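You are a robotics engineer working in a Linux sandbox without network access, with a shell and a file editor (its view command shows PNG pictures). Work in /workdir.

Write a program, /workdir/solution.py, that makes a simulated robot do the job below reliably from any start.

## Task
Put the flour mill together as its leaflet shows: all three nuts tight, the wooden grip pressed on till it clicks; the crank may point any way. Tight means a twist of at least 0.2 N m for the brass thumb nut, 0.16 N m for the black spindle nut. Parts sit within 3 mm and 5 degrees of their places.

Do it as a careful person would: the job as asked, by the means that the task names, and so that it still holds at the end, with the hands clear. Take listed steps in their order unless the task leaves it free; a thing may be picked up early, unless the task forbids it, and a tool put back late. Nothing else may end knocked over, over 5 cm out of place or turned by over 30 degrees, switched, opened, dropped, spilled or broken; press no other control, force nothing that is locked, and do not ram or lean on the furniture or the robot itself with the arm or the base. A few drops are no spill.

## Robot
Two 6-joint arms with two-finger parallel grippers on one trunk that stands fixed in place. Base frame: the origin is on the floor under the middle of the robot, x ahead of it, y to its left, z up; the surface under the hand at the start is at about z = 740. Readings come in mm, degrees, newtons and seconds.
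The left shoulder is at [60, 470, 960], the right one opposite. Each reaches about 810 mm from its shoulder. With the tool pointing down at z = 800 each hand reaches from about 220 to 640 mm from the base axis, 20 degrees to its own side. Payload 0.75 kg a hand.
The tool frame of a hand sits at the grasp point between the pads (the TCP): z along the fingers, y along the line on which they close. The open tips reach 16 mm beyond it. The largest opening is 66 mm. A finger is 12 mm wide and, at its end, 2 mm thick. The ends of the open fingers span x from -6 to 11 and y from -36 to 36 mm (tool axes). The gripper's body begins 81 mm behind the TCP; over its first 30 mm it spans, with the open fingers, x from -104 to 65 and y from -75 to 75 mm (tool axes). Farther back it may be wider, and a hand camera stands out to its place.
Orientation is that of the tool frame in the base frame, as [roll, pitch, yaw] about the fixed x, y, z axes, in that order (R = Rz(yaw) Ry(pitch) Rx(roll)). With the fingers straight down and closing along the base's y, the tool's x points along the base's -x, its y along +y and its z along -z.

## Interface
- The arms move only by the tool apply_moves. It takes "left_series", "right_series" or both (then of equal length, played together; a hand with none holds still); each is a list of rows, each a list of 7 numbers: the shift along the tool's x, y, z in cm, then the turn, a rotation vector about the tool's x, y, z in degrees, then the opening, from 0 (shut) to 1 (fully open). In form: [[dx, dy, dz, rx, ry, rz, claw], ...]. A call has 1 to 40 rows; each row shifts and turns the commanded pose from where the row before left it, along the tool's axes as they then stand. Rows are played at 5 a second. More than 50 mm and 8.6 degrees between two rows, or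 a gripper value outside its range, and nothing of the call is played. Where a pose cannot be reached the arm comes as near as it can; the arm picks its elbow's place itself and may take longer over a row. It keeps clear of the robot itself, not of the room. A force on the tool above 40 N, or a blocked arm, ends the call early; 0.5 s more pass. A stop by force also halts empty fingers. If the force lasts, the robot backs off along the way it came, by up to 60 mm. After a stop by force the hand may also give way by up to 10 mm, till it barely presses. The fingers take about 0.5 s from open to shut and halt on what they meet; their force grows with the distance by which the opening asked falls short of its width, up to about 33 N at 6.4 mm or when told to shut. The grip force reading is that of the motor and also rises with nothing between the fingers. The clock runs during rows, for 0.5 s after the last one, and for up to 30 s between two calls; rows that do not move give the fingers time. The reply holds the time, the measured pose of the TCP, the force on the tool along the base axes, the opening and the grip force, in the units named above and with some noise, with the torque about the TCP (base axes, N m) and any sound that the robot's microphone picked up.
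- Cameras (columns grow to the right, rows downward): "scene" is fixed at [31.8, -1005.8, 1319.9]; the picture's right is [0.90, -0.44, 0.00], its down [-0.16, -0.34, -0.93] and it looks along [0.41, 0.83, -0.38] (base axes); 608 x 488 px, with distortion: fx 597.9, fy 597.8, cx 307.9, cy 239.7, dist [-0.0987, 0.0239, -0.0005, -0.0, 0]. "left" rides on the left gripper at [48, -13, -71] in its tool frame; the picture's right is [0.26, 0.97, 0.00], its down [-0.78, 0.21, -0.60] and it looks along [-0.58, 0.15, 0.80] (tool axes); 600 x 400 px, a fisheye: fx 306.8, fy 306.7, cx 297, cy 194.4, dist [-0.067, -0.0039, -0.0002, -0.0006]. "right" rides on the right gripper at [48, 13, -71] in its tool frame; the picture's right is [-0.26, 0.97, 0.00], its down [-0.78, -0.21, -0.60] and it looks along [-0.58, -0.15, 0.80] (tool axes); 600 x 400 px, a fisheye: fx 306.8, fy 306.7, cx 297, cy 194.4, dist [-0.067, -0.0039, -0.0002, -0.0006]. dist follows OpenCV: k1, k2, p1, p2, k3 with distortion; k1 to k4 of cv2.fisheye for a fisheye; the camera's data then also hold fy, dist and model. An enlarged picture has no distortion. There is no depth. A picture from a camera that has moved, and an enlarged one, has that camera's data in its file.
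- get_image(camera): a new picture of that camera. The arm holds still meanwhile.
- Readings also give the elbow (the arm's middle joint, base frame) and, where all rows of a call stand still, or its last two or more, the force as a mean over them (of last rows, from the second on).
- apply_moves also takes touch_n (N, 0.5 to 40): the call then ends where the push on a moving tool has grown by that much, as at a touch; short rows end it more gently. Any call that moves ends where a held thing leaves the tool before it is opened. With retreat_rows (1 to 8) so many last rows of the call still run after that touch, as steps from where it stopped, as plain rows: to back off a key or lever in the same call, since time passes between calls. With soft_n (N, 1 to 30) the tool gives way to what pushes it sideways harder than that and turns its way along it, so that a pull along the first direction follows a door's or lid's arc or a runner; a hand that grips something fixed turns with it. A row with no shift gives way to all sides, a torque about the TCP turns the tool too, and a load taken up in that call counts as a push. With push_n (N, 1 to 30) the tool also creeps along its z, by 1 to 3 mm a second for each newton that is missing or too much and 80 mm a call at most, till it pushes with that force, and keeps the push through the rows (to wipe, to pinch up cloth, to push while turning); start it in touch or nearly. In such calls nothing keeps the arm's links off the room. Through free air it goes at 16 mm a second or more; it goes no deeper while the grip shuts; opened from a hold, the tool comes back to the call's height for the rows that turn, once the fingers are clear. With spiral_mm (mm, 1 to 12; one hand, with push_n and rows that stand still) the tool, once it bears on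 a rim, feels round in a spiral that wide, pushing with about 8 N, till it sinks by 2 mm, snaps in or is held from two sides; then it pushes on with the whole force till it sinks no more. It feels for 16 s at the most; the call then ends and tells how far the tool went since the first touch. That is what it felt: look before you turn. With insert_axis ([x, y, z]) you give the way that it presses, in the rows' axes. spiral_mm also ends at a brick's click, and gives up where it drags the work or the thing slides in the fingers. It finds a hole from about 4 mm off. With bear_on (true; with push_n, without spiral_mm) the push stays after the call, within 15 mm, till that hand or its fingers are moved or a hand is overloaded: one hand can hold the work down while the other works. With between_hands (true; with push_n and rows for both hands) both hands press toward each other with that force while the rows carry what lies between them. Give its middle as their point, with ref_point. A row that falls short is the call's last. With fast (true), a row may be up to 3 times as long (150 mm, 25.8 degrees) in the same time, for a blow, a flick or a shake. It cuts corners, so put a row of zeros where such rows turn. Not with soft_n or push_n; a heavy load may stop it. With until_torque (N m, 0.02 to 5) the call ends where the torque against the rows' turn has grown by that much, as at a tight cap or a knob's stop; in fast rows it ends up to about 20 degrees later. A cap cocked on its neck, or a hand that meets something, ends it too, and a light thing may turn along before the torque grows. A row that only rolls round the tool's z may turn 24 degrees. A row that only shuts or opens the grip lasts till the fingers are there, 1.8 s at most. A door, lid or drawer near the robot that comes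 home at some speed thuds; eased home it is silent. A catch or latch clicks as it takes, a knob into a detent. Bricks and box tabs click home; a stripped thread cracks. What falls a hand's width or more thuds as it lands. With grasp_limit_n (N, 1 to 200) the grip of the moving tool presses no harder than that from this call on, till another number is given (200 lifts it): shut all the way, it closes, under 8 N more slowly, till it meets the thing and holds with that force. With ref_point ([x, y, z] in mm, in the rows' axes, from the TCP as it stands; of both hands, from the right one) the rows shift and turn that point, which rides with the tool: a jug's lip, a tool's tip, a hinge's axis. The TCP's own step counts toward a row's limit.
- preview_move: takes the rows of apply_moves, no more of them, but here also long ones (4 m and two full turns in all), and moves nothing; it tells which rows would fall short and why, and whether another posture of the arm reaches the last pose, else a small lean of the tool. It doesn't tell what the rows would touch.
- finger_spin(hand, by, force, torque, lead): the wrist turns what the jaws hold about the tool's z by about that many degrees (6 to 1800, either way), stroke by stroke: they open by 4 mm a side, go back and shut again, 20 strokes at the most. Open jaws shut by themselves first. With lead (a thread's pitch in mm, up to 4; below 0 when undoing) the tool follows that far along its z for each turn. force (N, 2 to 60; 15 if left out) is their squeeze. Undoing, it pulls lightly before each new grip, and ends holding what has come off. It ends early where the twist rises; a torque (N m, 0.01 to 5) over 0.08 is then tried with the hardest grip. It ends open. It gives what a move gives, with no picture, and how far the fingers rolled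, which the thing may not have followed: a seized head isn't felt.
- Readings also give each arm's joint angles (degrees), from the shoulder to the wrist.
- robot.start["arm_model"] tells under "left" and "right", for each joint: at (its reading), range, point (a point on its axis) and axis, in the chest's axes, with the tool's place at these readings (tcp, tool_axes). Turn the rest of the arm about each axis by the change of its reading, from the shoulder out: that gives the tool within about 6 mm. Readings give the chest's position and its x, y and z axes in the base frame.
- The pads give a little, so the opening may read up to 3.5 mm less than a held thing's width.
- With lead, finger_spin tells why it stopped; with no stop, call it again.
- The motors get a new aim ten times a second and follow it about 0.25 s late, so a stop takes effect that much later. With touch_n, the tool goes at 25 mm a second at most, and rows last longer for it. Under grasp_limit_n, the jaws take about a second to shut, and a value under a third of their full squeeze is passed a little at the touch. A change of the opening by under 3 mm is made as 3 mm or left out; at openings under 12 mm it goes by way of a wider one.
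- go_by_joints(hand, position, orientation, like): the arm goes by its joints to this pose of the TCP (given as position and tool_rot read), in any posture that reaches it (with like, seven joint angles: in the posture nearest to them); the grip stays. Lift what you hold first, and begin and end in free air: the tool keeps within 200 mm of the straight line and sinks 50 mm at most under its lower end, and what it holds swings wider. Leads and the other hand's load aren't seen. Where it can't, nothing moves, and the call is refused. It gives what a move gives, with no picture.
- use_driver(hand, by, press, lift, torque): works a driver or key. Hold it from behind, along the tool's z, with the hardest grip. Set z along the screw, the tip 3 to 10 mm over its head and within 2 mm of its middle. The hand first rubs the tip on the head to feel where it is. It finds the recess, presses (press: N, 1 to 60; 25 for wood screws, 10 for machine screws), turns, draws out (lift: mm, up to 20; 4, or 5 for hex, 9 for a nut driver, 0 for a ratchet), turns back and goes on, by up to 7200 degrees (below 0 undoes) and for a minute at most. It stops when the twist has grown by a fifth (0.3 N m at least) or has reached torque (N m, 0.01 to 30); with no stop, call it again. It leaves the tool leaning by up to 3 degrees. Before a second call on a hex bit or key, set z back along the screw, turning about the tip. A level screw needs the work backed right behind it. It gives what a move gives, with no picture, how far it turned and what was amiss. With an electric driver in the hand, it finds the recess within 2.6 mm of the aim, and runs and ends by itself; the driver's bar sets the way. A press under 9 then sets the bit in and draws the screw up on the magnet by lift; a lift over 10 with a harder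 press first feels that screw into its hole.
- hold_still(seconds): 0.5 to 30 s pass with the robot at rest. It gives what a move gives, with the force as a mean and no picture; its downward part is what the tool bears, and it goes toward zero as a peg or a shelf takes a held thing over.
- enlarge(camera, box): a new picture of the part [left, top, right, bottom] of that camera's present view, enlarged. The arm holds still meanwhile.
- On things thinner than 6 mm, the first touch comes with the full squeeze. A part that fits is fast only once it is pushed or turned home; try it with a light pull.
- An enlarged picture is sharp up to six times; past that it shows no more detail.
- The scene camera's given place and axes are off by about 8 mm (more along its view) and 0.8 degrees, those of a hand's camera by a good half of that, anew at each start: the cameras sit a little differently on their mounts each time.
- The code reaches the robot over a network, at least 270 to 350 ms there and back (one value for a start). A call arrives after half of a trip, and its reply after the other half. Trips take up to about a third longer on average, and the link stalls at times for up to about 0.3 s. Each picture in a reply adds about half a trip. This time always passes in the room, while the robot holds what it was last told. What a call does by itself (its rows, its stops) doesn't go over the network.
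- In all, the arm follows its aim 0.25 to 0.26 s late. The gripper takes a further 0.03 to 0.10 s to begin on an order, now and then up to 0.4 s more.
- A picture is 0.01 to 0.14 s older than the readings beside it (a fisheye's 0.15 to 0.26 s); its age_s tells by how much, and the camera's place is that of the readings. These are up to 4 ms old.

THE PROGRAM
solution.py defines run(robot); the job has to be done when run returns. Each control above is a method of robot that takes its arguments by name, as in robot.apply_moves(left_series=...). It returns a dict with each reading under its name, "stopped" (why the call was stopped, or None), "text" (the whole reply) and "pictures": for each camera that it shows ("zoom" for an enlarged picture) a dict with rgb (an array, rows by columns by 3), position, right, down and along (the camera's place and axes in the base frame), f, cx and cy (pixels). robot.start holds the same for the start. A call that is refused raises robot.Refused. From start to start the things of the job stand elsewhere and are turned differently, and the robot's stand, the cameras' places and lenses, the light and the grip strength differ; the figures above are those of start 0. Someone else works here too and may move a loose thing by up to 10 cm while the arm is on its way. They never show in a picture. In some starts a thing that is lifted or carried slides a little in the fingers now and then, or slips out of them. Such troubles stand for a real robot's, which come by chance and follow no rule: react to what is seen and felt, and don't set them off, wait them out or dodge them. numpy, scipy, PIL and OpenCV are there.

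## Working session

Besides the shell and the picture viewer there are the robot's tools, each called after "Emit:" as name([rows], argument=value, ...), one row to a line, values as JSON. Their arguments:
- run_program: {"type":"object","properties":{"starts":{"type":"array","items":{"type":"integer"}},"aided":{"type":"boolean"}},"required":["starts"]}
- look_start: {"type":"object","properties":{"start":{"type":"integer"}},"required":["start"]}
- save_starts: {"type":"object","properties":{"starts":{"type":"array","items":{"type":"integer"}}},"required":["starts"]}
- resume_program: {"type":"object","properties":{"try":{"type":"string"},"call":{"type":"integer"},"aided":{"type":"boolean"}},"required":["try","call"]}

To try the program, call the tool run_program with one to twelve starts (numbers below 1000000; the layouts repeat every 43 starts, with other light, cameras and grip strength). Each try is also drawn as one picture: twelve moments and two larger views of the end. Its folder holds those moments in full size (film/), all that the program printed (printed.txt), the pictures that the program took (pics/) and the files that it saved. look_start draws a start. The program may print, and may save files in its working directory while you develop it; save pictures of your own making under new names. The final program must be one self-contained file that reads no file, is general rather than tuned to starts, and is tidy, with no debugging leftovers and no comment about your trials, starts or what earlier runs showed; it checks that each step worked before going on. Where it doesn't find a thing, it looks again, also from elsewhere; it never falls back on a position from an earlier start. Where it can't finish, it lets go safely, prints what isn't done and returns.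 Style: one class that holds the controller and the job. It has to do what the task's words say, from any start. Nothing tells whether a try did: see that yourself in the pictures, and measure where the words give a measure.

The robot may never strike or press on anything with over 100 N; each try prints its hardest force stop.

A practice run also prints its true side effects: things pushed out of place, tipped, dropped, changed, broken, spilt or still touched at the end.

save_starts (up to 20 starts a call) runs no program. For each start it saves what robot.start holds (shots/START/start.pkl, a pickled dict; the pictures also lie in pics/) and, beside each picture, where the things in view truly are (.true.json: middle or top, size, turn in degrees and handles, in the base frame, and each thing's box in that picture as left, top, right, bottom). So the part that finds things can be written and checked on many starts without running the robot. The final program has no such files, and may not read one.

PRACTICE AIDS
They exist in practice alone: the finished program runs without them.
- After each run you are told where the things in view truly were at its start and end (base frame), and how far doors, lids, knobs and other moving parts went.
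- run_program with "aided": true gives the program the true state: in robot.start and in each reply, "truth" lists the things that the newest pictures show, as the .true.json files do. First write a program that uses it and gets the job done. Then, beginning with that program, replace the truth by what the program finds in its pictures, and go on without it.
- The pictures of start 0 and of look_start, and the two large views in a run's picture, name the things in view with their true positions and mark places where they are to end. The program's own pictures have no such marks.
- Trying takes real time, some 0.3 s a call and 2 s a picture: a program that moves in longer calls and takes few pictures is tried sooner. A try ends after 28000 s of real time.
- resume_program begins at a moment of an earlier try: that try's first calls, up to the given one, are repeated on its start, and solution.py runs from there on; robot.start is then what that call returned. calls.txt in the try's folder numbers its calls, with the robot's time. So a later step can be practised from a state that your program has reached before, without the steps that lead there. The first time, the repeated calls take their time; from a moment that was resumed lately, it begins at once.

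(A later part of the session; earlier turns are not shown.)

View /tmp/m1.png

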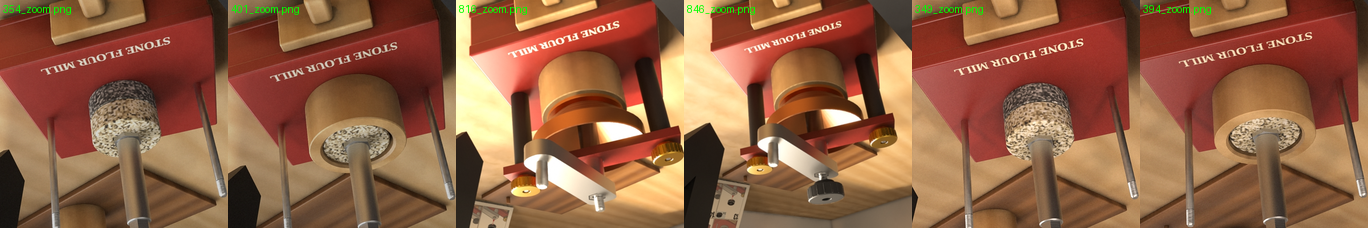

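```bash
cd /workdir && cmp solution.py dev/final_v4.py && echo same && python3 -m py_compile solution.py && wc -l solution.py && grep -nE "open\(|pickle|truth|print\(|^class |^def " solution.py; ls runs | tail -14; for d in runs/058_* runs/059_*; do echo "== $d"; cat $d/printed.txt | tail -3; ls $d/pics | wc -l; done; ls runs/059_start2032/pics | tr '\n' ' '
```

```text
same
1842 solution.py
24:def frame(shift=(0, 0, 0), turn=(0, 0, 0)):
31:def flat(x, y, z, yaw=0.0):
35:def nudge(pose, six):
42:def nudges(pose, sixes):
49:def gap(pose, start):
55:def carry(pose, points):
59:def heading(pose):
63:def lean(pose):
67:def bearing(vector):
71:def pointing(position, yaw, tilt=0.0):
76:def lever(axes, origin):
81:def wrap(angle, period=360.0):
87:def shape(*pieces, lines=(), walls=(), solids=()):
94:def path(corners, closed=False):
105:def circle(radius, z, at=(0, 0), span=(0, 360)):
111:def hull(points):
116:def level(outline, z):
120:def prism(outline, low, high):
126:def oblong(x0, x1, y0, y1):
130:def block(x0, x1, y0, y1, z0, z1):
134:def rounded(corners, radii):
146:def hexagon(flats):
150:def turned(outer, bore=None, rings=(), at=(0, 0)):
159:def outline(model, eye):
171:def hidden(model, points, eye, margin):
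198:def distance(model, points, hollow=False):
214:def skeleton(model):
220:def fingers(width):
235:def gripper(width):
244:def rod(radius, y, top):
248:def nut(radius, collar, shoulder, height, bore):
253:def plate(corners, low, high):
294:def part(kind, seat=(0, 0, 0), gates=(), width=0, spot=(0, 0, 0), period=0, on="body", way=Z, **special):
343:def rise(tilt):
348:def resting(kind, tipped):
357:def overlap(first, second):
364:def clearance(things, points):
369:def hovering(kind, pose, things):
376:def best_choice(guesses, kinds):
395:def camera_pose(picture):
402:def make_view(picture, camera):
409:def project(view, points):
424:def inside(view, pixels, border):
433:def read(image, pixels):
438:def normals(view, pose, points, tangents):
445:def visible(view, model, pose, others, spacing=4.0):
459:def blurred(view, blur):
465:def grain(view, blur):
475:def agreement(view, poses, points, tangents, blur):
491:def nearest_edges(view, pixels, normal, reach):
508:def slopes(view, pose, points, tangents):
516:def peaks(scores, places, count, apart):
525:def align(view, model, pose, others, covariance):
550:def merit(fit):
554:def refine(view, model, pose, others, basis, unknowns, reach):
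576:def sweep(view, model, rest, period, camera, allowed, others):
629:def reading(reply, hand):
635:def make_arm(start, hand):
647:def forward(arm, joints):
666:def inverse(arm, goal, joints, flaws):
676:def overreach(arm, pose):
682:def wrist_state(arm, pose):
693:def outward(arm, pose):
697:def facing(pose):
702:def viewpoint(arm, target, yaw, tilt, away):
709:def blend(arm, start, goal, share, position):
718:def other(hand):
722:class Setback(Exception):
726:class MillAssembler:
1835:            print("The mill is put together.")
1837:            print(f"Stopped, as {error}. Not done:", ", ".join(name for name in list(PARTS)[1:] if name not in self.done))
1841:def run(robot):
056_start37
057_start35
058_start35
058_start38
058_start39
058_start40
058_start41
058_start42
059_start1042
059_start2032
059_start3022
059_start4007
059_start5044
059_start6035
== runs/058_start35
The mill is put together.
690
== runs/058_start38
The mill is put together.
624
== runs/058_start39
The mill is put together.
628
== runs/058_start40
The mill is put together.
630
== runs/058_start41
The mill is put together.
666
== runs/058_start42
The mill is put together.
616
== runs/059_start1042
The mill is put together.
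656
== runs/059_start2032
The mill is put together.
634
== runs/059_start3022
The mill is put together.
712
== runs/059_start4007
The mill is put together.
646
== runs/059_start5044
The mill is put together.
648
== runs/059_start6035
The mill is put together.
694
000_left.json 000_left.png 000_right.json 000_right.png 000_scene.json 000_scene.png 002_zoom.json 002_zoom.png 003_zoom.json 003_zoom.png 006_zoom.json 006_zoom.png 007_zoom.json 007_zoom.png 010_zoom.json 010_zoom.png 011_zoom.json 011_zoom.png 013_zoom.json 013_zoom.png 015_zoom.json 015_zoom.png 016_zoom.json 016_zoom.png 017_zoom.json 017_zoom.png 019_zoom.json 019_zoom.png 020_zoom.json 020_zoom.png 021_zoom.json 021_zoom.png 022_zoom.json 022_zoom.png 024_zoom.json 024_zoom.png 025_zoom.json 025_zoom.png 026_zoom.json 026_zoom.png 028_zoom.json 028_zoom.png 032_zoom.json 032_zoom.png 033_zoom.json 033_zoom.png 034_zoom.json 034_zoom.png 035_zoom.json 035_zoom.png 037_zoom.json 037_zoom.png 038_zoom.json 038_zoom.png 039_zoom.json 039_zoom.png 041_zoom.json 041_zoom.png 042_zoom.json 042_zoom.png 043_zoom.json 043_zoom.png 047_zoom.json 047_zoom.png 048_zoom.json 048_zoom.png 049_zoom.json 049_zoom.png 050_zoom.json 050_zoom.png 051_zoom.json 051_zoom.png 052_zoom.json 052_zoom.png 054_zoom.json 054_zoom.png 055_zoom.json 055_zoom.png 056_zoom.json 056_zoom.png 057_zoom.json 057_zoom.png 059_zoom.json 059_zoom.png 062_zoom.json 062_zoom.png 063_zoom.json 063_zoom.png 064_zoom.json 064_zoom.png 065_zoom.json 065_zoom.png 067_zoom.json 067_zoom.png 069_zoom.json 069_zoom.png 070_zoom.json 070_zoom.png 082_zoom.json 082_zoom.png 083_zoom.json 083_zoom.png 086_zoom.json 086_zoom.png 087_zoom.json 087_zoom.png 100_zoom.json 100_zoom.png 101_zoom.json 101_zoom.png 104_zoom.json 104_zoom.png 106_zoom.json 106_zoom.png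 113_zoom.json 113_zoom.png 114_zoom.json 114_zoom.png 117_zoom.json 117_zoom.png 118_zoom.json 118_zoom.png 121_zoom.json 121_zoom.png 122_zoom.json 122_zoom.png 129_zoom.json 129_zoom.png 130_zoom.json 130_zoom.png 133_zoom.json 133_zoom.png 134_zoom.json 134_zoom.png 139_zoom.json 139_zoom.png 140_zoom.json 140_zoom.png 142_zoom.json 142_zoom.png 143_zoom.json 143_zoom.png 151_zoom.json 151_zoom.png 152_zoom.json 152_zoom.png 154_zoom.json 154_zoom.png 155_zoom.json 155_zoom.png 163_zoom.json 163_zoom.png 164_zoom.json 164_zoom.png 166_zoom.json 166_zoom.png 167_zoom.json 167_zoom.png 184_zoom.json 184_zoom.png 185_zoom.json 185_zoom.png 188_zoom.json 188_zoom.png 189_zoom.json 189_zoom.png 201_zoom.json 201_zoom.png 202_zoom.json 202_zoom.png 204_zoom.json 204_zoom.png 205_zoom.json 205_zoom.png 207_zoom.json 207_zoom.png 208_zoom.json 208_zoom.png 219_zoom.json 219_zoom.png 220_zoom.json 220_zoom.png 223_zoom.json 223_zoom.png 225_zoom.json 225_zoom.png 231_zoom.json 231_zoom.png 232_zoom.json 232_zoom.png 234_zoom.json 234_zoom.png 235_zoom.json 235_zoom.png 238_zoom.json 238_zoom.png 239_zoom.json 239_zoom.png 242_zoom.json 242_zoom.png 249_zoom.json 249_zoom.png 250_zoom.json 250_zoom.png 253_zoom.json 253_zoom.png 255_zoom.json 255_zoom.png 261_zoom.json 261_zoom.png 262_zoom.json 262_zoom.png 264_zoom.json 264_zoom.png 265_zoom.json 265_zoom.png 267_zoom.json 267_zoom.png 268_zoom.json 268_zoom.png 272_zoom.json 272_zoom.png 279_zoom.json 279_zoom.png 280_zoom.json 280_zoom.png 283_zoom.json 283_zoom.png 285_zoom.json 285_zoom.png 291_zoom.json 291_zoom.png 292_zoom.json 292_zoom.png 295_zoom.json 295_zoom.png 296_zoom.json 296_zoom.png 298_zoom.json 298_zoom.png 299_zoom.json 299_zoom.png 305_zoom.json 305_zoom.png 317_zoom.json 317_zoom.png 318_zoom.json 318_zoom.png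 320_zoom.json 320_zoom.png 321_zoom.json 321_zoom.png 323_zoom.json 323_zoom.png 325_zoom.json 325_zoom.png 330_zoom.json 330_zoom.png 331_zoom.json 331_zoom.png 333_zoom.json 333_zoom.png 334_zoom.json 334_zoom.png 337_zoom.json 337_zoom.png 338_zoom.json 338_zoom.png 346_zoom.json 346_zoom.png 353_zoom.json 353_zoom.png 354_zoom.json 354_zoom.png 357_zoom.json 357_zoom.png 359_zoom.json 359_zoom.png 364_zoom.json 364_zoom.png 365_zoom.json 365_zoom.png 367_zoom.json 367_zoom.png 368_zoom.json 368_zoom.png 370_zoom.json 370_zoom.png 371_zoom.json 371_zoom.png 374_zoom.json 374_zoom.png 376_zoom.json 376_zoom.png 377_zoom.json 377_zoom.png 380_zoom.json 380_zoom.png 381_zoom.json 381_zoom.png 384_zoom.json 384_zoom.png 391_zoom.json 391_zoom.png 392_zoom.json 392_zoom.png 394_zoom.json 394_zoom.png 396_zoom.json 396_zoom.png 403_zoom.json 403_zoom.png 404_zoom.json 404_zoom.png 406_zoom.json 406_zoom.png 407_zoom.json 407_zoom.png 409_zoom.json 409_zoom.png 410_zoom.json 410_zoom.png 416_zoom.json 416_zoom.png 418_zoom.json 418_zoom.png 419_zoom.json 419_zoom.png 421_zoom.json 421_zoom.png 422_zoom.json 422_zoom.png 427_zoom.json 427_zoom.png 434_zoom.json 434_zoom.png 435_zoom.json 435_zoom.png 437_zoom.json 437_zoom.png 439_zoom.json 439_zoom.png 447_zoom.json 447_zoom.png 448_zoom.json 448_zoom.png 450_zoom.json 450_zoom.png 451_zoom.json 451_zoom.png 453_zoom.json 453_zoom.png 454_zoom.json 454_zoom.png 461_zoom.json 461_zoom.png 469_zoom.json 469_zoom.png 470_zoom.json 470_zoom.png 472_zoom.json 472_zoom.png 474_zoom.json 474_zoom.png 481_zoom.json 481_zoom.png 482_zoom.json 482_zoom.png 485_zoom.json 485_zoom.png 486_zoom.json 486_zoom.png 488_zoom.json 488_zoom.png 489_zoom.json 489_zoom.png 494_zoom.json 494_zoom.png 497_zoom.json 497_zoom.png 504_zoom.json 504_zoom.png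 505_zoom.json 505_zoom.png 507_zoom.json 507_zoom.png 509_zoom.json 509_zoom.png 514_zoom.json 514_zoom.png 515_zoom.json 515_zoom.png 519_zoom.json 519_zoom.png 520_zoom.json 520_zoom.png 522_zoom.json 522_zoom.png 523_zoom.json 523_zoom.png 527_zoom.json 527_zoom.png 529_zoom.json 529_zoom.png 530_zoom.json 530_zoom.png 532_zoom.json 532_zoom.png 533_zoom.json 533_zoom.png 540_zoom.json 540_zoom.png 543_zoom.json 543_zoom.png 545_zoom.json 545_zoom.png 546_zoom.json 546_zoom.png 548_zoom.json 548_zoom.png 549_zoom.json 549_zoom.png 554_zoom.json 554_zoom.png 564_zoom.json 564_zoom.png 565_zoom.json 565_zoom.png 567_zoom.json 567_zoom.png 569_zoom.json 569_zoom.png 574_zoom.json 574_zoom.png 575_zoom.json 575_zoom.png 577_zoom.json 577_zoom.png 578_zoom.json 578_zoom.png 581_zoom.json 581_zoom.png 582_zoom.json 582_zoom.png 585_zoom.json 585_zoom.png 588_zoom.json 588_zoom.png 595_zoom.json 595_zoom.png 596_zoom.json 596_zoom.png 600_zoom.json 600_zoom.png 607_zoom.json 607_zoom.png 615_zoom.json 615_zoom.png 620_zoom.json 620_zoom.png 626_zoom.json 626_zoom.png 633_zoom.json 633_zoom.png 640_zoom.json 640_zoom.png 650_zoom.json 650_zoom.png 656_zoom.json 656_zoom.png 671_zoom.json 671_zoom.png 672_zoom.json 672_zoom.png 674_zoom.json 674_zoom.png 676_zoom.json 676_zoom.png 683_zoom.json 683_zoom.png 684_zoom.json 684_zoom.png 686_zoom.json 686_zoom.png 687_zoom.json 687_zoom.png 689_zoom.json 689_zoom.png 690_zoom.json 690_zoom.png 693_zoom.json 693_zoom.png 700_zoom.json 700_zoom.png 701_zoom.json 701_zoom.png 705_zoom.json 705_zoom.png 711_zoom.json 711_zoom.png 718_zoom.json 718_zoom.png 724_zoom.json 724_zoom.png 732_zoom.json 732_zoom.png 738_zoom.json 738_zoom.png 745_zoom.json 745_zoom.png 752_zoom.json 752_zoom.png 759_zoom.json 759_zoom.png 783_zoom.json 783_zoom.png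 784_zoom.json 784_zoom.png 785_zoom.json 785_zoom.png 786_zoom.json 786_zoom.png 788_zoom.json 788_zoom.png 790_zoom.json 790_zoom.png 797_zoom.json 797_zoom.png 799_zoom.json 799_zoom.png 801_zoom.json 801_zoom.png 802_zoom.json 802_zoom.png 804_zoom.json 804_zoom.png 805_zoom.json 805_zoom.png 808_zoom.json 808_zoom.png 815_zoom.json 815_zoom.png 816_zoom.json 816_zoom.png 818_zoom.json 818_zoom.png 820_zoom.json 820_zoom.png 826_zoom.json 826_zoom.png 827_zoom.json 827_zoom.png 829_zoom.json 829_zoom.png 830_zoom.json 830_zoom.png 832_zoom.json 832_zoom.png 833_zoom.json 833_zoom.png 837_zoom.json 837_zoom.png 845_zoom.json 845_zoom.png 846_zoom.json 846_zoom.png 850_zoom.json 850_zoom.png 858_zoom.json 858_zoom.png 865_zoom.json 865_zoom.png 873_zoom.json 873_zoom.png 881_zoom.json 881_zoom.png 888_zoom.json 888_zoom.png 893_zoom.json 893_zoom.png 901_zoom.json 901_zoom.png 907_zoom.json 907_zoom.png 919_zoom.json 919_zoom.png 920_zoom.json 920_zoom.png 921_zoom.json 921_zoom.png 922_zoom.json 922_zoom.png 924_zoom.json 924_zoom.png 927_zoom.json 927_zoom.png 932_zoom.json 932_zoom.png 933_zoom.json 933_zoom.png 935_zoom.json 935_zoom.png 936_zoom.json 936_zoom.png 938_zoom.json 938_zoom.png 939_zoom.json 939_zoom.png 947_zoom.json 947_zoom.png 954_zoom.json 954_zoom.png 955_zoom.json 955_zoom.png 956_zoom.json 956_zoom.png 957_zoom.json 957_zoom.png 959_zoom.json 959_zoom.png 960_zoom.json 960_zoom.png 971_zoom.json 971_zoom.png 972_zoom.json 972_zoom.png 973_zoom.json 973_zoom.png 974_zoom.json 974_zoom.png 975_zoom.json 975_zoom.png 976_zoom.json 976_zoom.png 
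```

```bash
cd /workdir && cat dev/mont.py; for s in 058_start41 059_start1042 059_start3022 059_start6035; do echo "== $s"; ls runs/$s; ls runs/$s/pics | grep png | tr '\n' ' '; echo; done; head -5 runs/059_start2032/calls.txt
```

```text
import sys
from PIL import Image, ImageDraw
def mont(files, out, cols=2, scale=1.0):
    ims=[Image.open(f).convert('RGB') for f in files]
    w=int(max(i.width for i in ims)*scale); h=int(max(i.height for i in ims)*scale)
    W=Image.new('RGB',(w*cols,h*((len(ims)+cols-1)//cols)))
    for k,(i,f) in enumerate(zip(ims,files)):
        i=i.resize((int(i.width*scale),int(i.height*scale)),Image.LANCZOS)
        ImageDraw.Draw(i).text((3,3),f.split('/')[-1],fill=(0,255,0))
        W.paste(i,((k%cols)*w,(k//cols)*h))
    W.save(out)
if __name__=='__main__':
    mont(sys.argv[4:], sys.argv[1], int(sys.argv[2]), float(sys.argv[3]))
== 058_start41
calls.txt
film
film.png
pics
printed.txt
solution.py
000_left.png 000_right.png 000_scene.png 002_zoom.png 003_zoom.png 006_zoom.png 007_zoom.png 010_zoom.png 011_zoom.png 013_zoom.png 015_zoom.png 016_zoom.png 017_zoom.png 019_zoom.png 020_zoom.png 021_zoom.png 022_zoom.png 023_zoom.png 025_zoom.png 026_zoom.png 028_zoom.png 029_zoom.png 031_zoom.png 033_zoom.png 036_zoom.png 037_zoom.png 038_zoom.png 039_zoom.png 041_zoom.png 042_zoom.png 043_zoom.png 044_zoom.png 046_zoom.png 047_zoom.png 048_zoom.png 050_zoom.png 051_zoom.png 055_zoom.png 056_zoom.png 057_zoom.png 058_zoom.png 059_zoom.png 061_zoom.png 062_zoom.png 063_zoom.png 064_zoom.png 066_zoom.png 067_zoom.png 068_zoom.png 069_zoom.png 073_zoom.png 074_zoom.png 075_zoom.png 076_zoom.png 080_zoom.png 081_zoom.png 093_zoom.png 094_zoom.png 096_zoom.png 097_zoom.png 1001_zoom.png 1003_zoom.png 1008_zoom.png 1009_zoom.png 1011_zoom.png 1012_zoom.png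 1014_zoom.png 1015_zoom.png 1023_zoom.png 1030_zoom.png 1031_zoom.png 1032_zoom.png 1034_zoom.png 1036_zoom.png 1037_zoom.png 1049_zoom.png 1050_zoom.png 1051_zoom.png 1052_zoom.png 1053_zoom.png 1054_zoom.png 110_zoom.png 111_zoom.png 114_zoom.png 116_zoom.png 121_zoom.png 122_zoom.png 131_zoom.png 132_zoom.png 133_zoom.png 134_zoom.png 136_zoom.png 139_zoom.png 145_zoom.png 146_zoom.png 150_zoom.png 151_zoom.png 153_zoom.png 154_zoom.png 159_zoom.png 160_zoom.png 163_zoom.png 164_zoom.png 179_zoom.png 180_zoom.png 183_zoom.png 184_zoom.png 195_zoom.png 196_zoom.png 198_zoom.png 199_zoom.png 201_zoom.png 202_zoom.png 213_zoom.png 214_zoom.png 217_zoom.png 219_zoom.png 224_zoom.png 225_zoom.png 227_zoom.png 228_zoom.png 231_zoom.png 232_zoom.png 236_zoom.png 243_zoom.png 245_zoom.png 247_zoom.png 249_zoom.png 256_zoom.png 257_zoom.png 259_zoom.png 260_zoom.png 262_zoom.png 263_zoom.png 272_zoom.png 279_zoom.png 280_zoom.png 283_zoom.png 285_zoom.png 292_zoom.png 293_zoom.png 295_zoom.png 296_zoom.png 298_zoom.png 299_zoom.png 304_zoom.png 311_zoom.png 312_zoom.png 313_zoom.png 314_zoom.png 316_zoom.png 319_zoom.png 325_zoom.png 326_zoom.png 328_zoom.png 329_zoom.png 331_zoom.png 332_zoom.png 336_zoom.png 344_zoom.png 345_zoom.png 347_zoom.png 349_zoom.png 356_zoom.png 357_zoom.png 359_zoom.png 360_zoom.png 362_zoom.png 363_zoom.png 371_zoom.png 373_zoom.png 374_zoom.png 377_zoom.png 378_zoom.png 383_zoom.png 386_zoom.png 393_zoom.png 394_zoom.png 397_zoom.png 399_zoom.png 406_zoom.png 407_zoom.png 409_zoom.png 410_zoom.png 412_zoom.png 413_zoom.png 421_zoom.png 424_zoom.png 425_zoom.png 427_zoom.png 428_zoom.png 433_zoom.png 440_zoom.png 441_zoom.png 443_zoom.png 445_zoom.png 452_zoom.png 453_zoom.png 455_zoom.png 456_zoom.png 458_zoom.png 459_zoom.png 462_zoom.png 475_zoom.png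 476_zoom.png 478_zoom.png 480_zoom.png 486_zoom.png 487_zoom.png 489_zoom.png 490_zoom.png 492_zoom.png 494_zoom.png 502_zoom.png 509_zoom.png 510_zoom.png 512_zoom.png 514_zoom.png 520_zoom.png 521_zoom.png 524_zoom.png 525_zoom.png 527_zoom.png 528_zoom.png 536_zoom.png 538_zoom.png 539_zoom.png 541_zoom.png 542_zoom.png 549_zoom.png 552_zoom.png 553_zoom.png 555_zoom.png 556_zoom.png 560_zoom.png 567_zoom.png 568_zoom.png 570_zoom.png 572_zoom.png 578_zoom.png 579_zoom.png 582_zoom.png 583_zoom.png 585_zoom.png 586_zoom.png 594_zoom.png 601_zoom.png 602_zoom.png 606_zoom.png 612_zoom.png 618_zoom.png 625_zoom.png 630_zoom.png 637_zoom.png 644_zoom.png 649_zoom.png 656_zoom.png 681_zoom.png 682_zoom.png 685_zoom.png 687_zoom.png 692_zoom.png 693_zoom.png 695_zoom.png 696_zoom.png 698_zoom.png 699_zoom.png 702_zoom.png 709_zoom.png 710_zoom.png 714_zoom.png 721_zoom.png 728_zoom.png 735_zoom.png 741_zoom.png 747_zoom.png 755_zoom.png 762_zoom.png 769_zoom.png 802_zoom.png 803_zoom.png 804_zoom.png 805_zoom.png 807_zoom.png 809_zoom.png 816_zoom.png 817_zoom.png 819_zoom.png 820_zoom.png 822_zoom.png 823_zoom.png 831_zoom.png 832_zoom.png 834_zoom.png 843_zoom.png 844_zoom.png 846_zoom.png 848_zoom.png 855_zoom.png 856_zoom.png 858_zoom.png 859_zoom.png 861_zoom.png 862_zoom.png 865_zoom.png 872_zoom.png 873_zoom.png 875_zoom.png 877_zoom.png 883_zoom.png 884_zoom.png 886_zoom.png 887_zoom.png 889_zoom.png 890_zoom.png 894_zoom.png 901_zoom.png 902_zoom.png 906_zoom.png 913_zoom.png 922_zoom.png 932_zoom.png 938_zoom.png 946_zoom.png 954_zoom.png 960_zoom.png 968_zoom.png 978_zoom.png 983_zoom.png 996_zoom.png 997_zoom.png 998_zoom.png 999_zoom.png 
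== 059_start1042
calls.txt
film
film.png
pics
printed.txt
solution.py
000_left.png 000_right.png 000_scene.png 002_zoom.png 003_zoom.png 006_zoom.png 007_zoom.png 010_zoom.png 011_zoom.png 013_zoom.png 015_zoom.png 016_zoom.png 017_zoom.png 019_zoom.png 020_zoom.png 021_zoom.png 022_zoom.png 023_zoom.png 025_zoom.png 027_zoom.png 030_zoom.png 031_zoom.png 032_zoom.png 033_zoom.png 035_zoom.png 036_zoom.png 037_zoom.png 038_zoom.png 040_zoom.png 041_zoom.png 042_zoom.png 044_zoom.png 048_zoom.png 049_zoom.png 050_zoom.png 051_zoom.png 052_zoom.png 054_zoom.png 055_zoom.png 056_zoom.png 057_zoom.png 059_zoom.png 060_zoom.png 061_zoom.png 064_zoom.png 065_zoom.png 066_zoom.png 067_zoom.png 068_zoom.png 069_zoom.png 071_zoom.png 074_zoom.png 075_zoom.png 087_zoom.png 088_zoom.png 090_zoom.png 091_zoom.png 103_zoom.png 104_zoom.png 106_zoom.png 107_zoom.png 119_zoom.png 120_zoom.png 123_zoom.png 125_zoom.png 131_zoom.png 132_zoom.png 135_zoom.png 136_zoom.png 139_zoom.png 140_zoom.png 148_zoom.png 149_zoom.png 152_zoom.png 153_zoom.png 158_zoom.png 159_zoom.png 161_zoom.png 162_zoom.png 178_zoom.png 179_zoom.png 181_zoom.png 182_zoom.png 193_zoom.png 194_zoom.png 197_zoom.png 198_zoom.png 200_zoom.png 201_zoom.png 216_zoom.png 217_zoom.png 220_zoom.png 222_zoom.png 227_zoom.png 228_zoom.png 230_zoom.png 231_zoom.png 233_zoom.png 234_zoom.png 239_zoom.png 242_zoom.png 250_zoom.png 251_zoom.png 253_zoom.png 256_zoom.png 261_zoom.png 262_zoom.png 264_zoom.png 265_zoom.png 267_zoom.png 268_zoom.png 277_zoom.png 284_zoom.png 285_zoom.png 288_zoom.png 290_zoom.png 296_zoom.png 297_zoom.png 300_zoom.png 301_zoom.png 303_zoom.png 304_zoom.png 312_zoom.png 319_zoom.png 320_zoom.png 321_zoom.png 322_zoom.png 325_zoom.png 327_zoom.png 332_zoom.png 333_zoom.png 335_zoom.png 336_zoom.png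 338_zoom.png 339_zoom.png 345_zoom.png 353_zoom.png 354_zoom.png 356_zoom.png 358_zoom.png 364_zoom.png 365_zoom.png 367_zoom.png 368_zoom.png 370_zoom.png 371_zoom.png 378_zoom.png 380_zoom.png 381_zoom.png 383_zoom.png 384_zoom.png 393_zoom.png 400_zoom.png 401_zoom.png 403_zoom.png 405_zoom.png 413_zoom.png 414_zoom.png 416_zoom.png 417_zoom.png 419_zoom.png 420_zoom.png 428_zoom.png 430_zoom.png 431_zoom.png 434_zoom.png 435_zoom.png 439_zoom.png 446_zoom.png 447_zoom.png 449_zoom.png 451_zoom.png 459_zoom.png 460_zoom.png 463_zoom.png 464_zoom.png 466_zoom.png 467_zoom.png 472_zoom.png 480_zoom.png 481_zoom.png 484_zoom.png 486_zoom.png 493_zoom.png 494_zoom.png 496_zoom.png 497_zoom.png 499_zoom.png 500_zoom.png 503_zoom.png 510_zoom.png 511_zoom.png 514_zoom.png 516_zoom.png 523_zoom.png 524_zoom.png 526_zoom.png 527_zoom.png 529_zoom.png 530_zoom.png 534_zoom.png 536_zoom.png 537_zoom.png 539_zoom.png 540_zoom.png 546_zoom.png 550_zoom.png 552_zoom.png 553_zoom.png 555_zoom.png 556_zoom.png 561_zoom.png 563_zoom.png 564_zoom.png 566_zoom.png 567_zoom.png 574_zoom.png 581_zoom.png 582_zoom.png 585_zoom.png 587_zoom.png 594_zoom.png 595_zoom.png 602_zoom.png 603_zoom.png 604_zoom.png 606_zoom.png 608_zoom.png 613_zoom.png 615_zoom.png 617_zoom.png 618_zoom.png 620_zoom.png 621_zoom.png 624_zoom.png 631_zoom.png 632_zoom.png 636_zoom.png 642_zoom.png 649_zoom.png 656_zoom.png 661_zoom.png 666_zoom.png 671_zoom.png 676_zoom.png 683_zoom.png 699_zoom.png 700_zoom.png 702_zoom.png 704_zoom.png 710_zoom.png 711_zoom.png 713_zoom.png 714_zoom.png 716_zoom.png 717_zoom.png 721_zoom.png 729_zoom.png 730_zoom.png 734_zoom.png 742_zoom.png 749_zoom.png 759_zoom.png 766_zoom.png 771_zoom.png 778_zoom.png 785_zoom.png 793_zoom.png 811_zoom.png 812_zoom.png 813_zoom.png 814_zoom.png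 816_zoom.png 818_zoom.png 823_zoom.png 824_zoom.png 826_zoom.png 827_zoom.png 829_zoom.png 830_zoom.png 833_zoom.png 840_zoom.png 841_zoom.png 843_zoom.png 845_zoom.png 851_zoom.png 852_zoom.png 854_zoom.png 855_zoom.png 857_zoom.png 858_zoom.png 862_zoom.png 869_zoom.png 870_zoom.png 874_zoom.png 880_zoom.png 886_zoom.png 893_zoom.png 898_zoom.png 905_zoom.png 910_zoom.png 916_zoom.png 923_zoom.png 942_zoom.png 943_zoom.png 944_zoom.png 945_zoom.png 947_zoom.png 949_zoom.png 956_zoom.png 957_zoom.png 959_zoom.png 960_zoom.png 962_zoom.png 963_zoom.png 966_zoom.png 973_zoom.png 974_zoom.png 975_zoom.png 976_zoom.png 978_zoom.png 979_zoom.png 990_zoom.png 991_zoom.png 992_zoom.png 994_zoom.png 995_zoom.png 996_zoom.png 
== 059_start3022
calls.txt
film
film.png
pics
printed.txt
solution.py
000_left.png 000_right.png 000_scene.png 002_zoom.png 003_zoom.png 006_zoom.png 007_zoom.png 010_zoom.png 011_zoom.png 013_zoom.png 015_zoom.png 016_zoom.png 017_zoom.png 019_zoom.png 020_zoom.png 021_zoom.png 022_zoom.png 023_zoom.png 024_zoom.png 026_zoom.png 027_zoom.png 029_zoom.png 030_zoom.png 031_zoom.png 033_zoom.png 034_zoom.png 036_zoom.png 038_zoom.png 039_zoom.png 043_zoom.png 044_zoom.png 045_zoom.png 046_zoom.png 048_zoom.png 049_zoom.png 050_zoom.png 051_zoom.png 053_zoom.png 054_zoom.png 056_zoom.png 057_zoom.png 058_zoom.png 060_zoom.png 062_zoom.png 065_zoom.png 066_zoom.png 067_zoom.png 068_zoom.png 069_zoom.png 070_zoom.png 072_zoom.png 073_zoom.png 074_zoom.png 075_zoom.png 077_zoom.png 078_zoom.png 079_zoom.png 083_zoom.png 084_zoom.png 085_zoom.png 086_zoom.png 087_zoom.png 088_zoom.png 089_zoom.png 091_zoom.png 094_zoom.png 095_zoom.png 1007_zoom.png 1017_zoom.png 1023_zoom.png 1030_zoom.png 1041_zoom.png 1042_zoom.png 1043_zoom.png 1044_zoom.png 1046_zoom.png 1048_zoom.png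 1053_zoom.png 1054_zoom.png 1056_zoom.png 1057_zoom.png 1059_zoom.png 1060_zoom.png 1068_zoom.png 106_zoom.png 1075_zoom.png 1076_zoom.png 1077_zoom.png 1078_zoom.png 107_zoom.png 1080_zoom.png 1081_zoom.png 1093_zoom.png 1094_zoom.png 1095_zoom.png 1097_zoom.png 1098_zoom.png 1099_zoom.png 110_zoom.png 111_zoom.png 123_zoom.png 124_zoom.png 127_zoom.png 129_zoom.png 134_zoom.png 135_zoom.png 139_zoom.png 140_zoom.png 142_zoom.png 143_zoom.png 160_zoom.png 161_zoom.png 163_zoom.png 164_zoom.png 175_zoom.png 176_zoom.png 179_zoom.png 180_zoom.png 182_zoom.png 183_zoom.png 194_zoom.png 195_zoom.png 198_zoom.png 200_zoom.png 206_zoom.png 207_zoom.png 209_zoom.png 210_zoom.png 213_zoom.png 214_zoom.png 219_zoom.png 222_zoom.png 233_zoom.png 234_zoom.png 237_zoom.png 239_zoom.png 245_zoom.png 246_zoom.png 248_zoom.png 249_zoom.png 251_zoom.png 252_zoom.png 257_zoom.png 258_zoom.png 261_zoom.png 263_zoom.png 264_zoom.png 266_zoom.png 267_zoom.png 275_zoom.png 282_zoom.png 283_zoom.png 286_zoom.png 288_zoom.png 294_zoom.png 295_zoom.png 297_zoom.png 298_zoom.png 300_zoom.png 301_zoom.png 307_zoom.png 310_zoom.png 312_zoom.png 313_zoom.png 315_zoom.png 316_zoom.png 320_zoom.png 323_zoom.png 326_zoom.png 327_zoom.png 329_zoom.png 330_zoom.png 333_zoom.png 340_zoom.png 341_zoom.png 342_zoom.png 343_zoom.png 346_zoom.png 348_zoom.png 355_zoom.png 356_zoom.png 358_zoom.png 359_zoom.png 361_zoom.png 362_zoom.png 371_zoom.png 378_zoom.png 379_zoom.png 381_zoom.png 384_zoom.png 390_zoom.png 391_zoom.png 393_zoom.png 394_zoom.png 396_zoom.png 397_zoom.png 400_zoom.png 402_zoom.png 403_zoom.png 405_zoom.png 406_zoom.png 411_zoom.png 418_zoom.png 419_zoom.png 421_zoom.png 423_zoom.png 431_zoom.png 432_zoom.png 434_zoom.png 435_zoom.png 437_zoom.png 438_zoom.png 444_zoom.png 446_zoom.png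 447_zoom.png 449_zoom.png 450_zoom.png 453_zoom.png 461_zoom.png 462_zoom.png 464_zoom.png 466_zoom.png 471_zoom.png 472_zoom.png 474_zoom.png 475_zoom.png 477_zoom.png 478_zoom.png 482_zoom.png 490_zoom.png 491_zoom.png 493_zoom.png 495_zoom.png 496_zoom.png 497_zoom.png 500_zoom.png 502_zoom.png 507_zoom.png 508_zoom.png 510_zoom.png 511_zoom.png 513_zoom.png 514_zoom.png 518_zoom.png 521_zoom.png 534_zoom.png 535_zoom.png 537_zoom.png 539_zoom.png 546_zoom.png 547_zoom.png 549_zoom.png 550_zoom.png 552_zoom.png 553_zoom.png 556_zoom.png 560_zoom.png 562_zoom.png 563_zoom.png 565_zoom.png 566_zoom.png 574_zoom.png 576_zoom.png 577_zoom.png 579_zoom.png 580_zoom.png 586_zoom.png 593_zoom.png 594_zoom.png 597_zoom.png 599_zoom.png 606_zoom.png 607_zoom.png 609_zoom.png 610_zoom.png 612_zoom.png 613_zoom.png 616_zoom.png 623_zoom.png 624_zoom.png 628_zoom.png 636_zoom.png 641_zoom.png 647_zoom.png 653_zoom.png 659_zoom.png 666_zoom.png 672_zoom.png 679_zoom.png 691_zoom.png 697_zoom.png 723_zoom.png 724_zoom.png 726_zoom.png 728_zoom.png 735_zoom.png 736_zoom.png 738_zoom.png 739_zoom.png 741_zoom.png 742_zoom.png 745_zoom.png 753_zoom.png 754_zoom.png 758_zoom.png 764_zoom.png 770_zoom.png 777_zoom.png 785_zoom.png 792_zoom.png 803_zoom.png 811_zoom.png 816_zoom.png 821_zoom.png 832_zoom.png 839_zoom.png 849_zoom.png 855_zoom.png 861_zoom.png 862_zoom.png 866_zoom.png 874_zoom.png 906_zoom.png 907_zoom.png 908_zoom.png 909_zoom.png 911_zoom.png 913_zoom.png 920_zoom.png 921_zoom.png 922_zoom.png 923_zoom.png 924_zoom.png 926_zoom.png 927_zoom.png 929_zoom.png 930_zoom.png 935_zoom.png 942_zoom.png 943_zoom.png 945_zoom.png 947_zoom.png 952_zoom.png 953_zoom.png 955_zoom.png 956_zoom.png 958_zoom.png 959_zoom.png 962_zoom.png 969_zoom.png 970_zoom.png 974_zoom.png 980_zoom.png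 987_zoom.png 992_zoom.png 999_zoom.png 
== 059_start6035
calls.txt
film
film.png
pics
printed.txt
solution.py
000_left.png 000_right.png 000_scene.png 002_zoom.png 003_zoom.png 006_zoom.png 007_zoom.png 010_zoom.png 011_zoom.png 013_zoom.png 014_zoom.png 016_zoom.png 017_zoom.png 019_zoom.png 020_zoom.png 021_zoom.png 022_zoom.png 024_zoom.png 026_zoom.png 027_zoom.png 031_zoom.png 032_zoom.png 033_zoom.png 034_zoom.png 035_zoom.png 037_zoom.png 038_zoom.png 039_zoom.png 040_zoom.png 042_zoom.png 043_zoom.png 044_zoom.png 048_zoom.png 049_zoom.png 050_zoom.png 051_zoom.png 052_zoom.png 053_zoom.png 055_zoom.png 056_zoom.png 057_zoom.png 059_zoom.png 060_zoom.png 061_zoom.png 065_zoom.png 066_zoom.png 067_zoom.png 068_zoom.png 070_zoom.png 071_zoom.png 072_zoom.png 076_zoom.png 077_zoom.png 089_zoom.png 090_zoom.png 092_zoom.png 093_zoom.png 1007_zoom.png 1008_zoom.png 1009_zoom.png 1010_zoom.png 1012_zoom.png 1014_zoom.png 1020_zoom.png 1021_zoom.png 1023_zoom.png 1024_zoom.png 1026_zoom.png 1027_zoom.png 1034_zoom.png 1041_zoom.png 1042_zoom.png 1044_zoom.png 1046_zoom.png 1053_zoom.png 1054_zoom.png 1056_zoom.png 1057_zoom.png 1059_zoom.png 105_zoom.png 1060_zoom.png 1065_zoom.png 106_zoom.png 1072_zoom.png 1073_zoom.png 1077_zoom.png 1083_zoom.png 108_zoom.png 1092_zoom.png 1098_zoom.png 1103_zoom.png 1110_zoom.png 1117_zoom.png 111_zoom.png 1126_zoom.png 1132_zoom.png 1143_zoom.png 1144_zoom.png 1145_zoom.png 1146_zoom.png 1148_zoom.png 1150_zoom.png 1156_zoom.png 1157_zoom.png 1159_zoom.png 1160_zoom.png 1162_zoom.png 1163_zoom.png 1167_zoom.png 116_zoom.png 1174_zoom.png 1175_zoom.png 1176_zoom.png 1177_zoom.png 1179_zoom.png 117_zoom.png 1180_zoom.png 1192_zoom.png 1193_zoom.png 1194_zoom.png 1195_zoom.png 1196_zoom.png 1197_zoom.png 121_zoom.png 122_zoom.png 124_zoom.png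 125_zoom.png 133_zoom.png 134_zoom.png 136_zoom.png 137_zoom.png 146_zoom.png 147_zoom.png 149_zoom.png 150_zoom.png 158_zoom.png 159_zoom.png 161_zoom.png 162_zoom.png 170_zoom.png 171_zoom.png 173_zoom.png 174_zoom.png 189_zoom.png 190_zoom.png 193_zoom.png 194_zoom.png 206_zoom.png 207_zoom.png 209_zoom.png 210_zoom.png 213_zoom.png 214_zoom.png 226_zoom.png 227_zoom.png 229_zoom.png 231_zoom.png 237_zoom.png 238_zoom.png 240_zoom.png 241_zoom.png 243_zoom.png 244_zoom.png 253_zoom.png 260_zoom.png 261_zoom.png 264_zoom.png 266_zoom.png 271_zoom.png 272_zoom.png 274_zoom.png 275_zoom.png 277_zoom.png 278_zoom.png 283_zoom.png 290_zoom.png 291_zoom.png 294_zoom.png 296_zoom.png 301_zoom.png 302_zoom.png 304_zoom.png 305_zoom.png 307_zoom.png 308_zoom.png 312_zoom.png 320_zoom.png 321_zoom.png 322_zoom.png 323_zoom.png 325_zoom.png 327_zoom.png 328_zoom.png 329_zoom.png 332_zoom.png 333_zoom.png 335_zoom.png 337_zoom.png 342_zoom.png 343_zoom.png 345_zoom.png 346_zoom.png 348_zoom.png 349_zoom.png 353_zoom.png 360_zoom.png 361_zoom.png 363_zoom.png 365_zoom.png 371_zoom.png 372_zoom.png 374_zoom.png 375_zoom.png 377_zoom.png 378_zoom.png 386_zoom.png 388_zoom.png 389_zoom.png 392_zoom.png 393_zoom.png 399_zoom.png 406_zoom.png 407_zoom.png 409_zoom.png 411_zoom.png 419_zoom.png 420_zoom.png 422_zoom.png 423_zoom.png 425_zoom.png 426_zoom.png 434_zoom.png 436_zoom.png 437_zoom.png 439_zoom.png 440_zoom.png 445_zoom.png 452_zoom.png 453_zoom.png 455_zoom.png 457_zoom.png 462_zoom.png 463_zoom.png 466_zoom.png 467_zoom.png 469_zoom.png 470_zoom.png 478_zoom.png 485_zoom.png 486_zoom.png 489_zoom.png 491_zoom.png 498_zoom.png 499_zoom.png 502_zoom.png 503_zoom.png 505_zoom.png 506_zoom.png 514_zoom.png 522_zoom.png 523_zoom.png 525_zoom.png 527_zoom.png 534_zoom.png 535_zoom.png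 538_zoom.png 539_zoom.png 541_zoom.png 542_zoom.png 551_zoom.png 553_zoom.png 554_zoom.png 556_zoom.png 557_zoom.png 562_zoom.png 564_zoom.png 565_zoom.png 567_zoom.png 568_zoom.png 574_zoom.png 586_zoom.png 587_zoom.png 589_zoom.png 591_zoom.png 597_zoom.png 598_zoom.png 600_zoom.png 601_zoom.png 603_zoom.png 604_zoom.png 609_zoom.png 612_zoom.png 620_zoom.png 621_zoom.png 625_zoom.png 631_zoom.png 637_zoom.png 644_zoom.png 651_zoom.png 657_zoom.png 664_zoom.png 670_zoom.png 677_zoom.png 697_zoom.png 698_zoom.png 700_zoom.png 702_zoom.png 707_zoom.png 708_zoom.png 710_zoom.png 711_zoom.png 713_zoom.png 714_zoom.png 719_zoom.png 727_zoom.png 728_zoom.png 732_zoom.png 739_zoom.png 745_zoom.png 752_zoom.png 761_zoom.png 766_zoom.png 773_zoom.png 779_zoom.png 784_zoom.png 794_zoom.png 802_zoom.png 816_zoom.png 822_zoom.png 832_zoom.png 839_zoom.png 851_zoom.png 861_zoom.png 870_zoom.png 879_zoom.png 888_zoom.png 896_zoom.png 909_zoom.png 916_zoom.png 929_zoom.png 937_zoom.png 948_zoom.png 955_zoom.png 963_zoom.png 969_zoom.png 980_zoom.png 990_zoom.png 
1 2.8 s apply_moves
2 3.1 s enlarge
3 4.0 s enlarge
4 6.0 s apply_moves
5 6.4 s enlarge
```

```bash
cd /workdir && m(){ out=$1; d=$2; shift 2; f=""; for n in "$@"; do f="$f runs/$d/pics/${n}_zoom.png"; done; python3 dev/mont.py $out 4 0.5 $f; }
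python3 -c "
from PIL import Image; print(Image.open('runs/059_start2032/pics/317_zoom.png').size)"
m /tmp/a.png 059_start2032 317 321 325 331 338 346 353 354
m /tmp/b.png 058_start41 110 116 121 122 131 132 136 146
m /tmp/c.png 059_start1042 582 587 594 595 602 603 608 615
m /tmp/d.png 059_start3022 490 491 493 495 496 497 502 508
m /tmp/e.png 059_start6035 320 323 325 327 328 332 337 343
sed -n '116,134p' runs/058_start41/calls.txt | tr '\n' ';'; echo; sed -n '587,604p' runs/059_start1042/calls.txt | tr '\n' ';'
```

```text
(600, 600)
116 279.4 s apply_moves;117 279.7 s enlarge;118 280.5 s enlarge;119 287.5 s apply_moves;120 289.2 s apply_moves;121 289.8 s enlarge;122 291.1 s enlarge;123 293.2 s apply_moves;124 293.5 s enlarge;125 294.3 s enlarge;126 296.4 s apply_moves;127 298.1 s apply_moves;128 299.7 s apply_moves;129 301.5 s apply_moves;130 301.9 s enlarge;131 302.7 s enlarge;132 304.8 s apply_moves;133 305.1 s enlarge;134 305.9 s enlarge;
587 1235.2 s apply_moves;588 1236.7 s apply_moves;589 1240.1 s apply_moves;590 1241.5 s apply_moves;591 1245.0 s apply_moves;592 1245.4 s enlarge;593 1247.4 s apply_moves;594 1249.0 s apply_moves;595 1252.8 s apply_moves;596 1254.3 s apply_moves;597 1257.8 s apply_moves;598 1258.1 s enlarge;599 1260.1 s apply_moves;600 1261.6 s apply_moves;601 1263.0 s apply_moves;602 1266.9 s apply_moves;603 1268.3 s apply_moves;604 1271.8 s apply_moves;
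```

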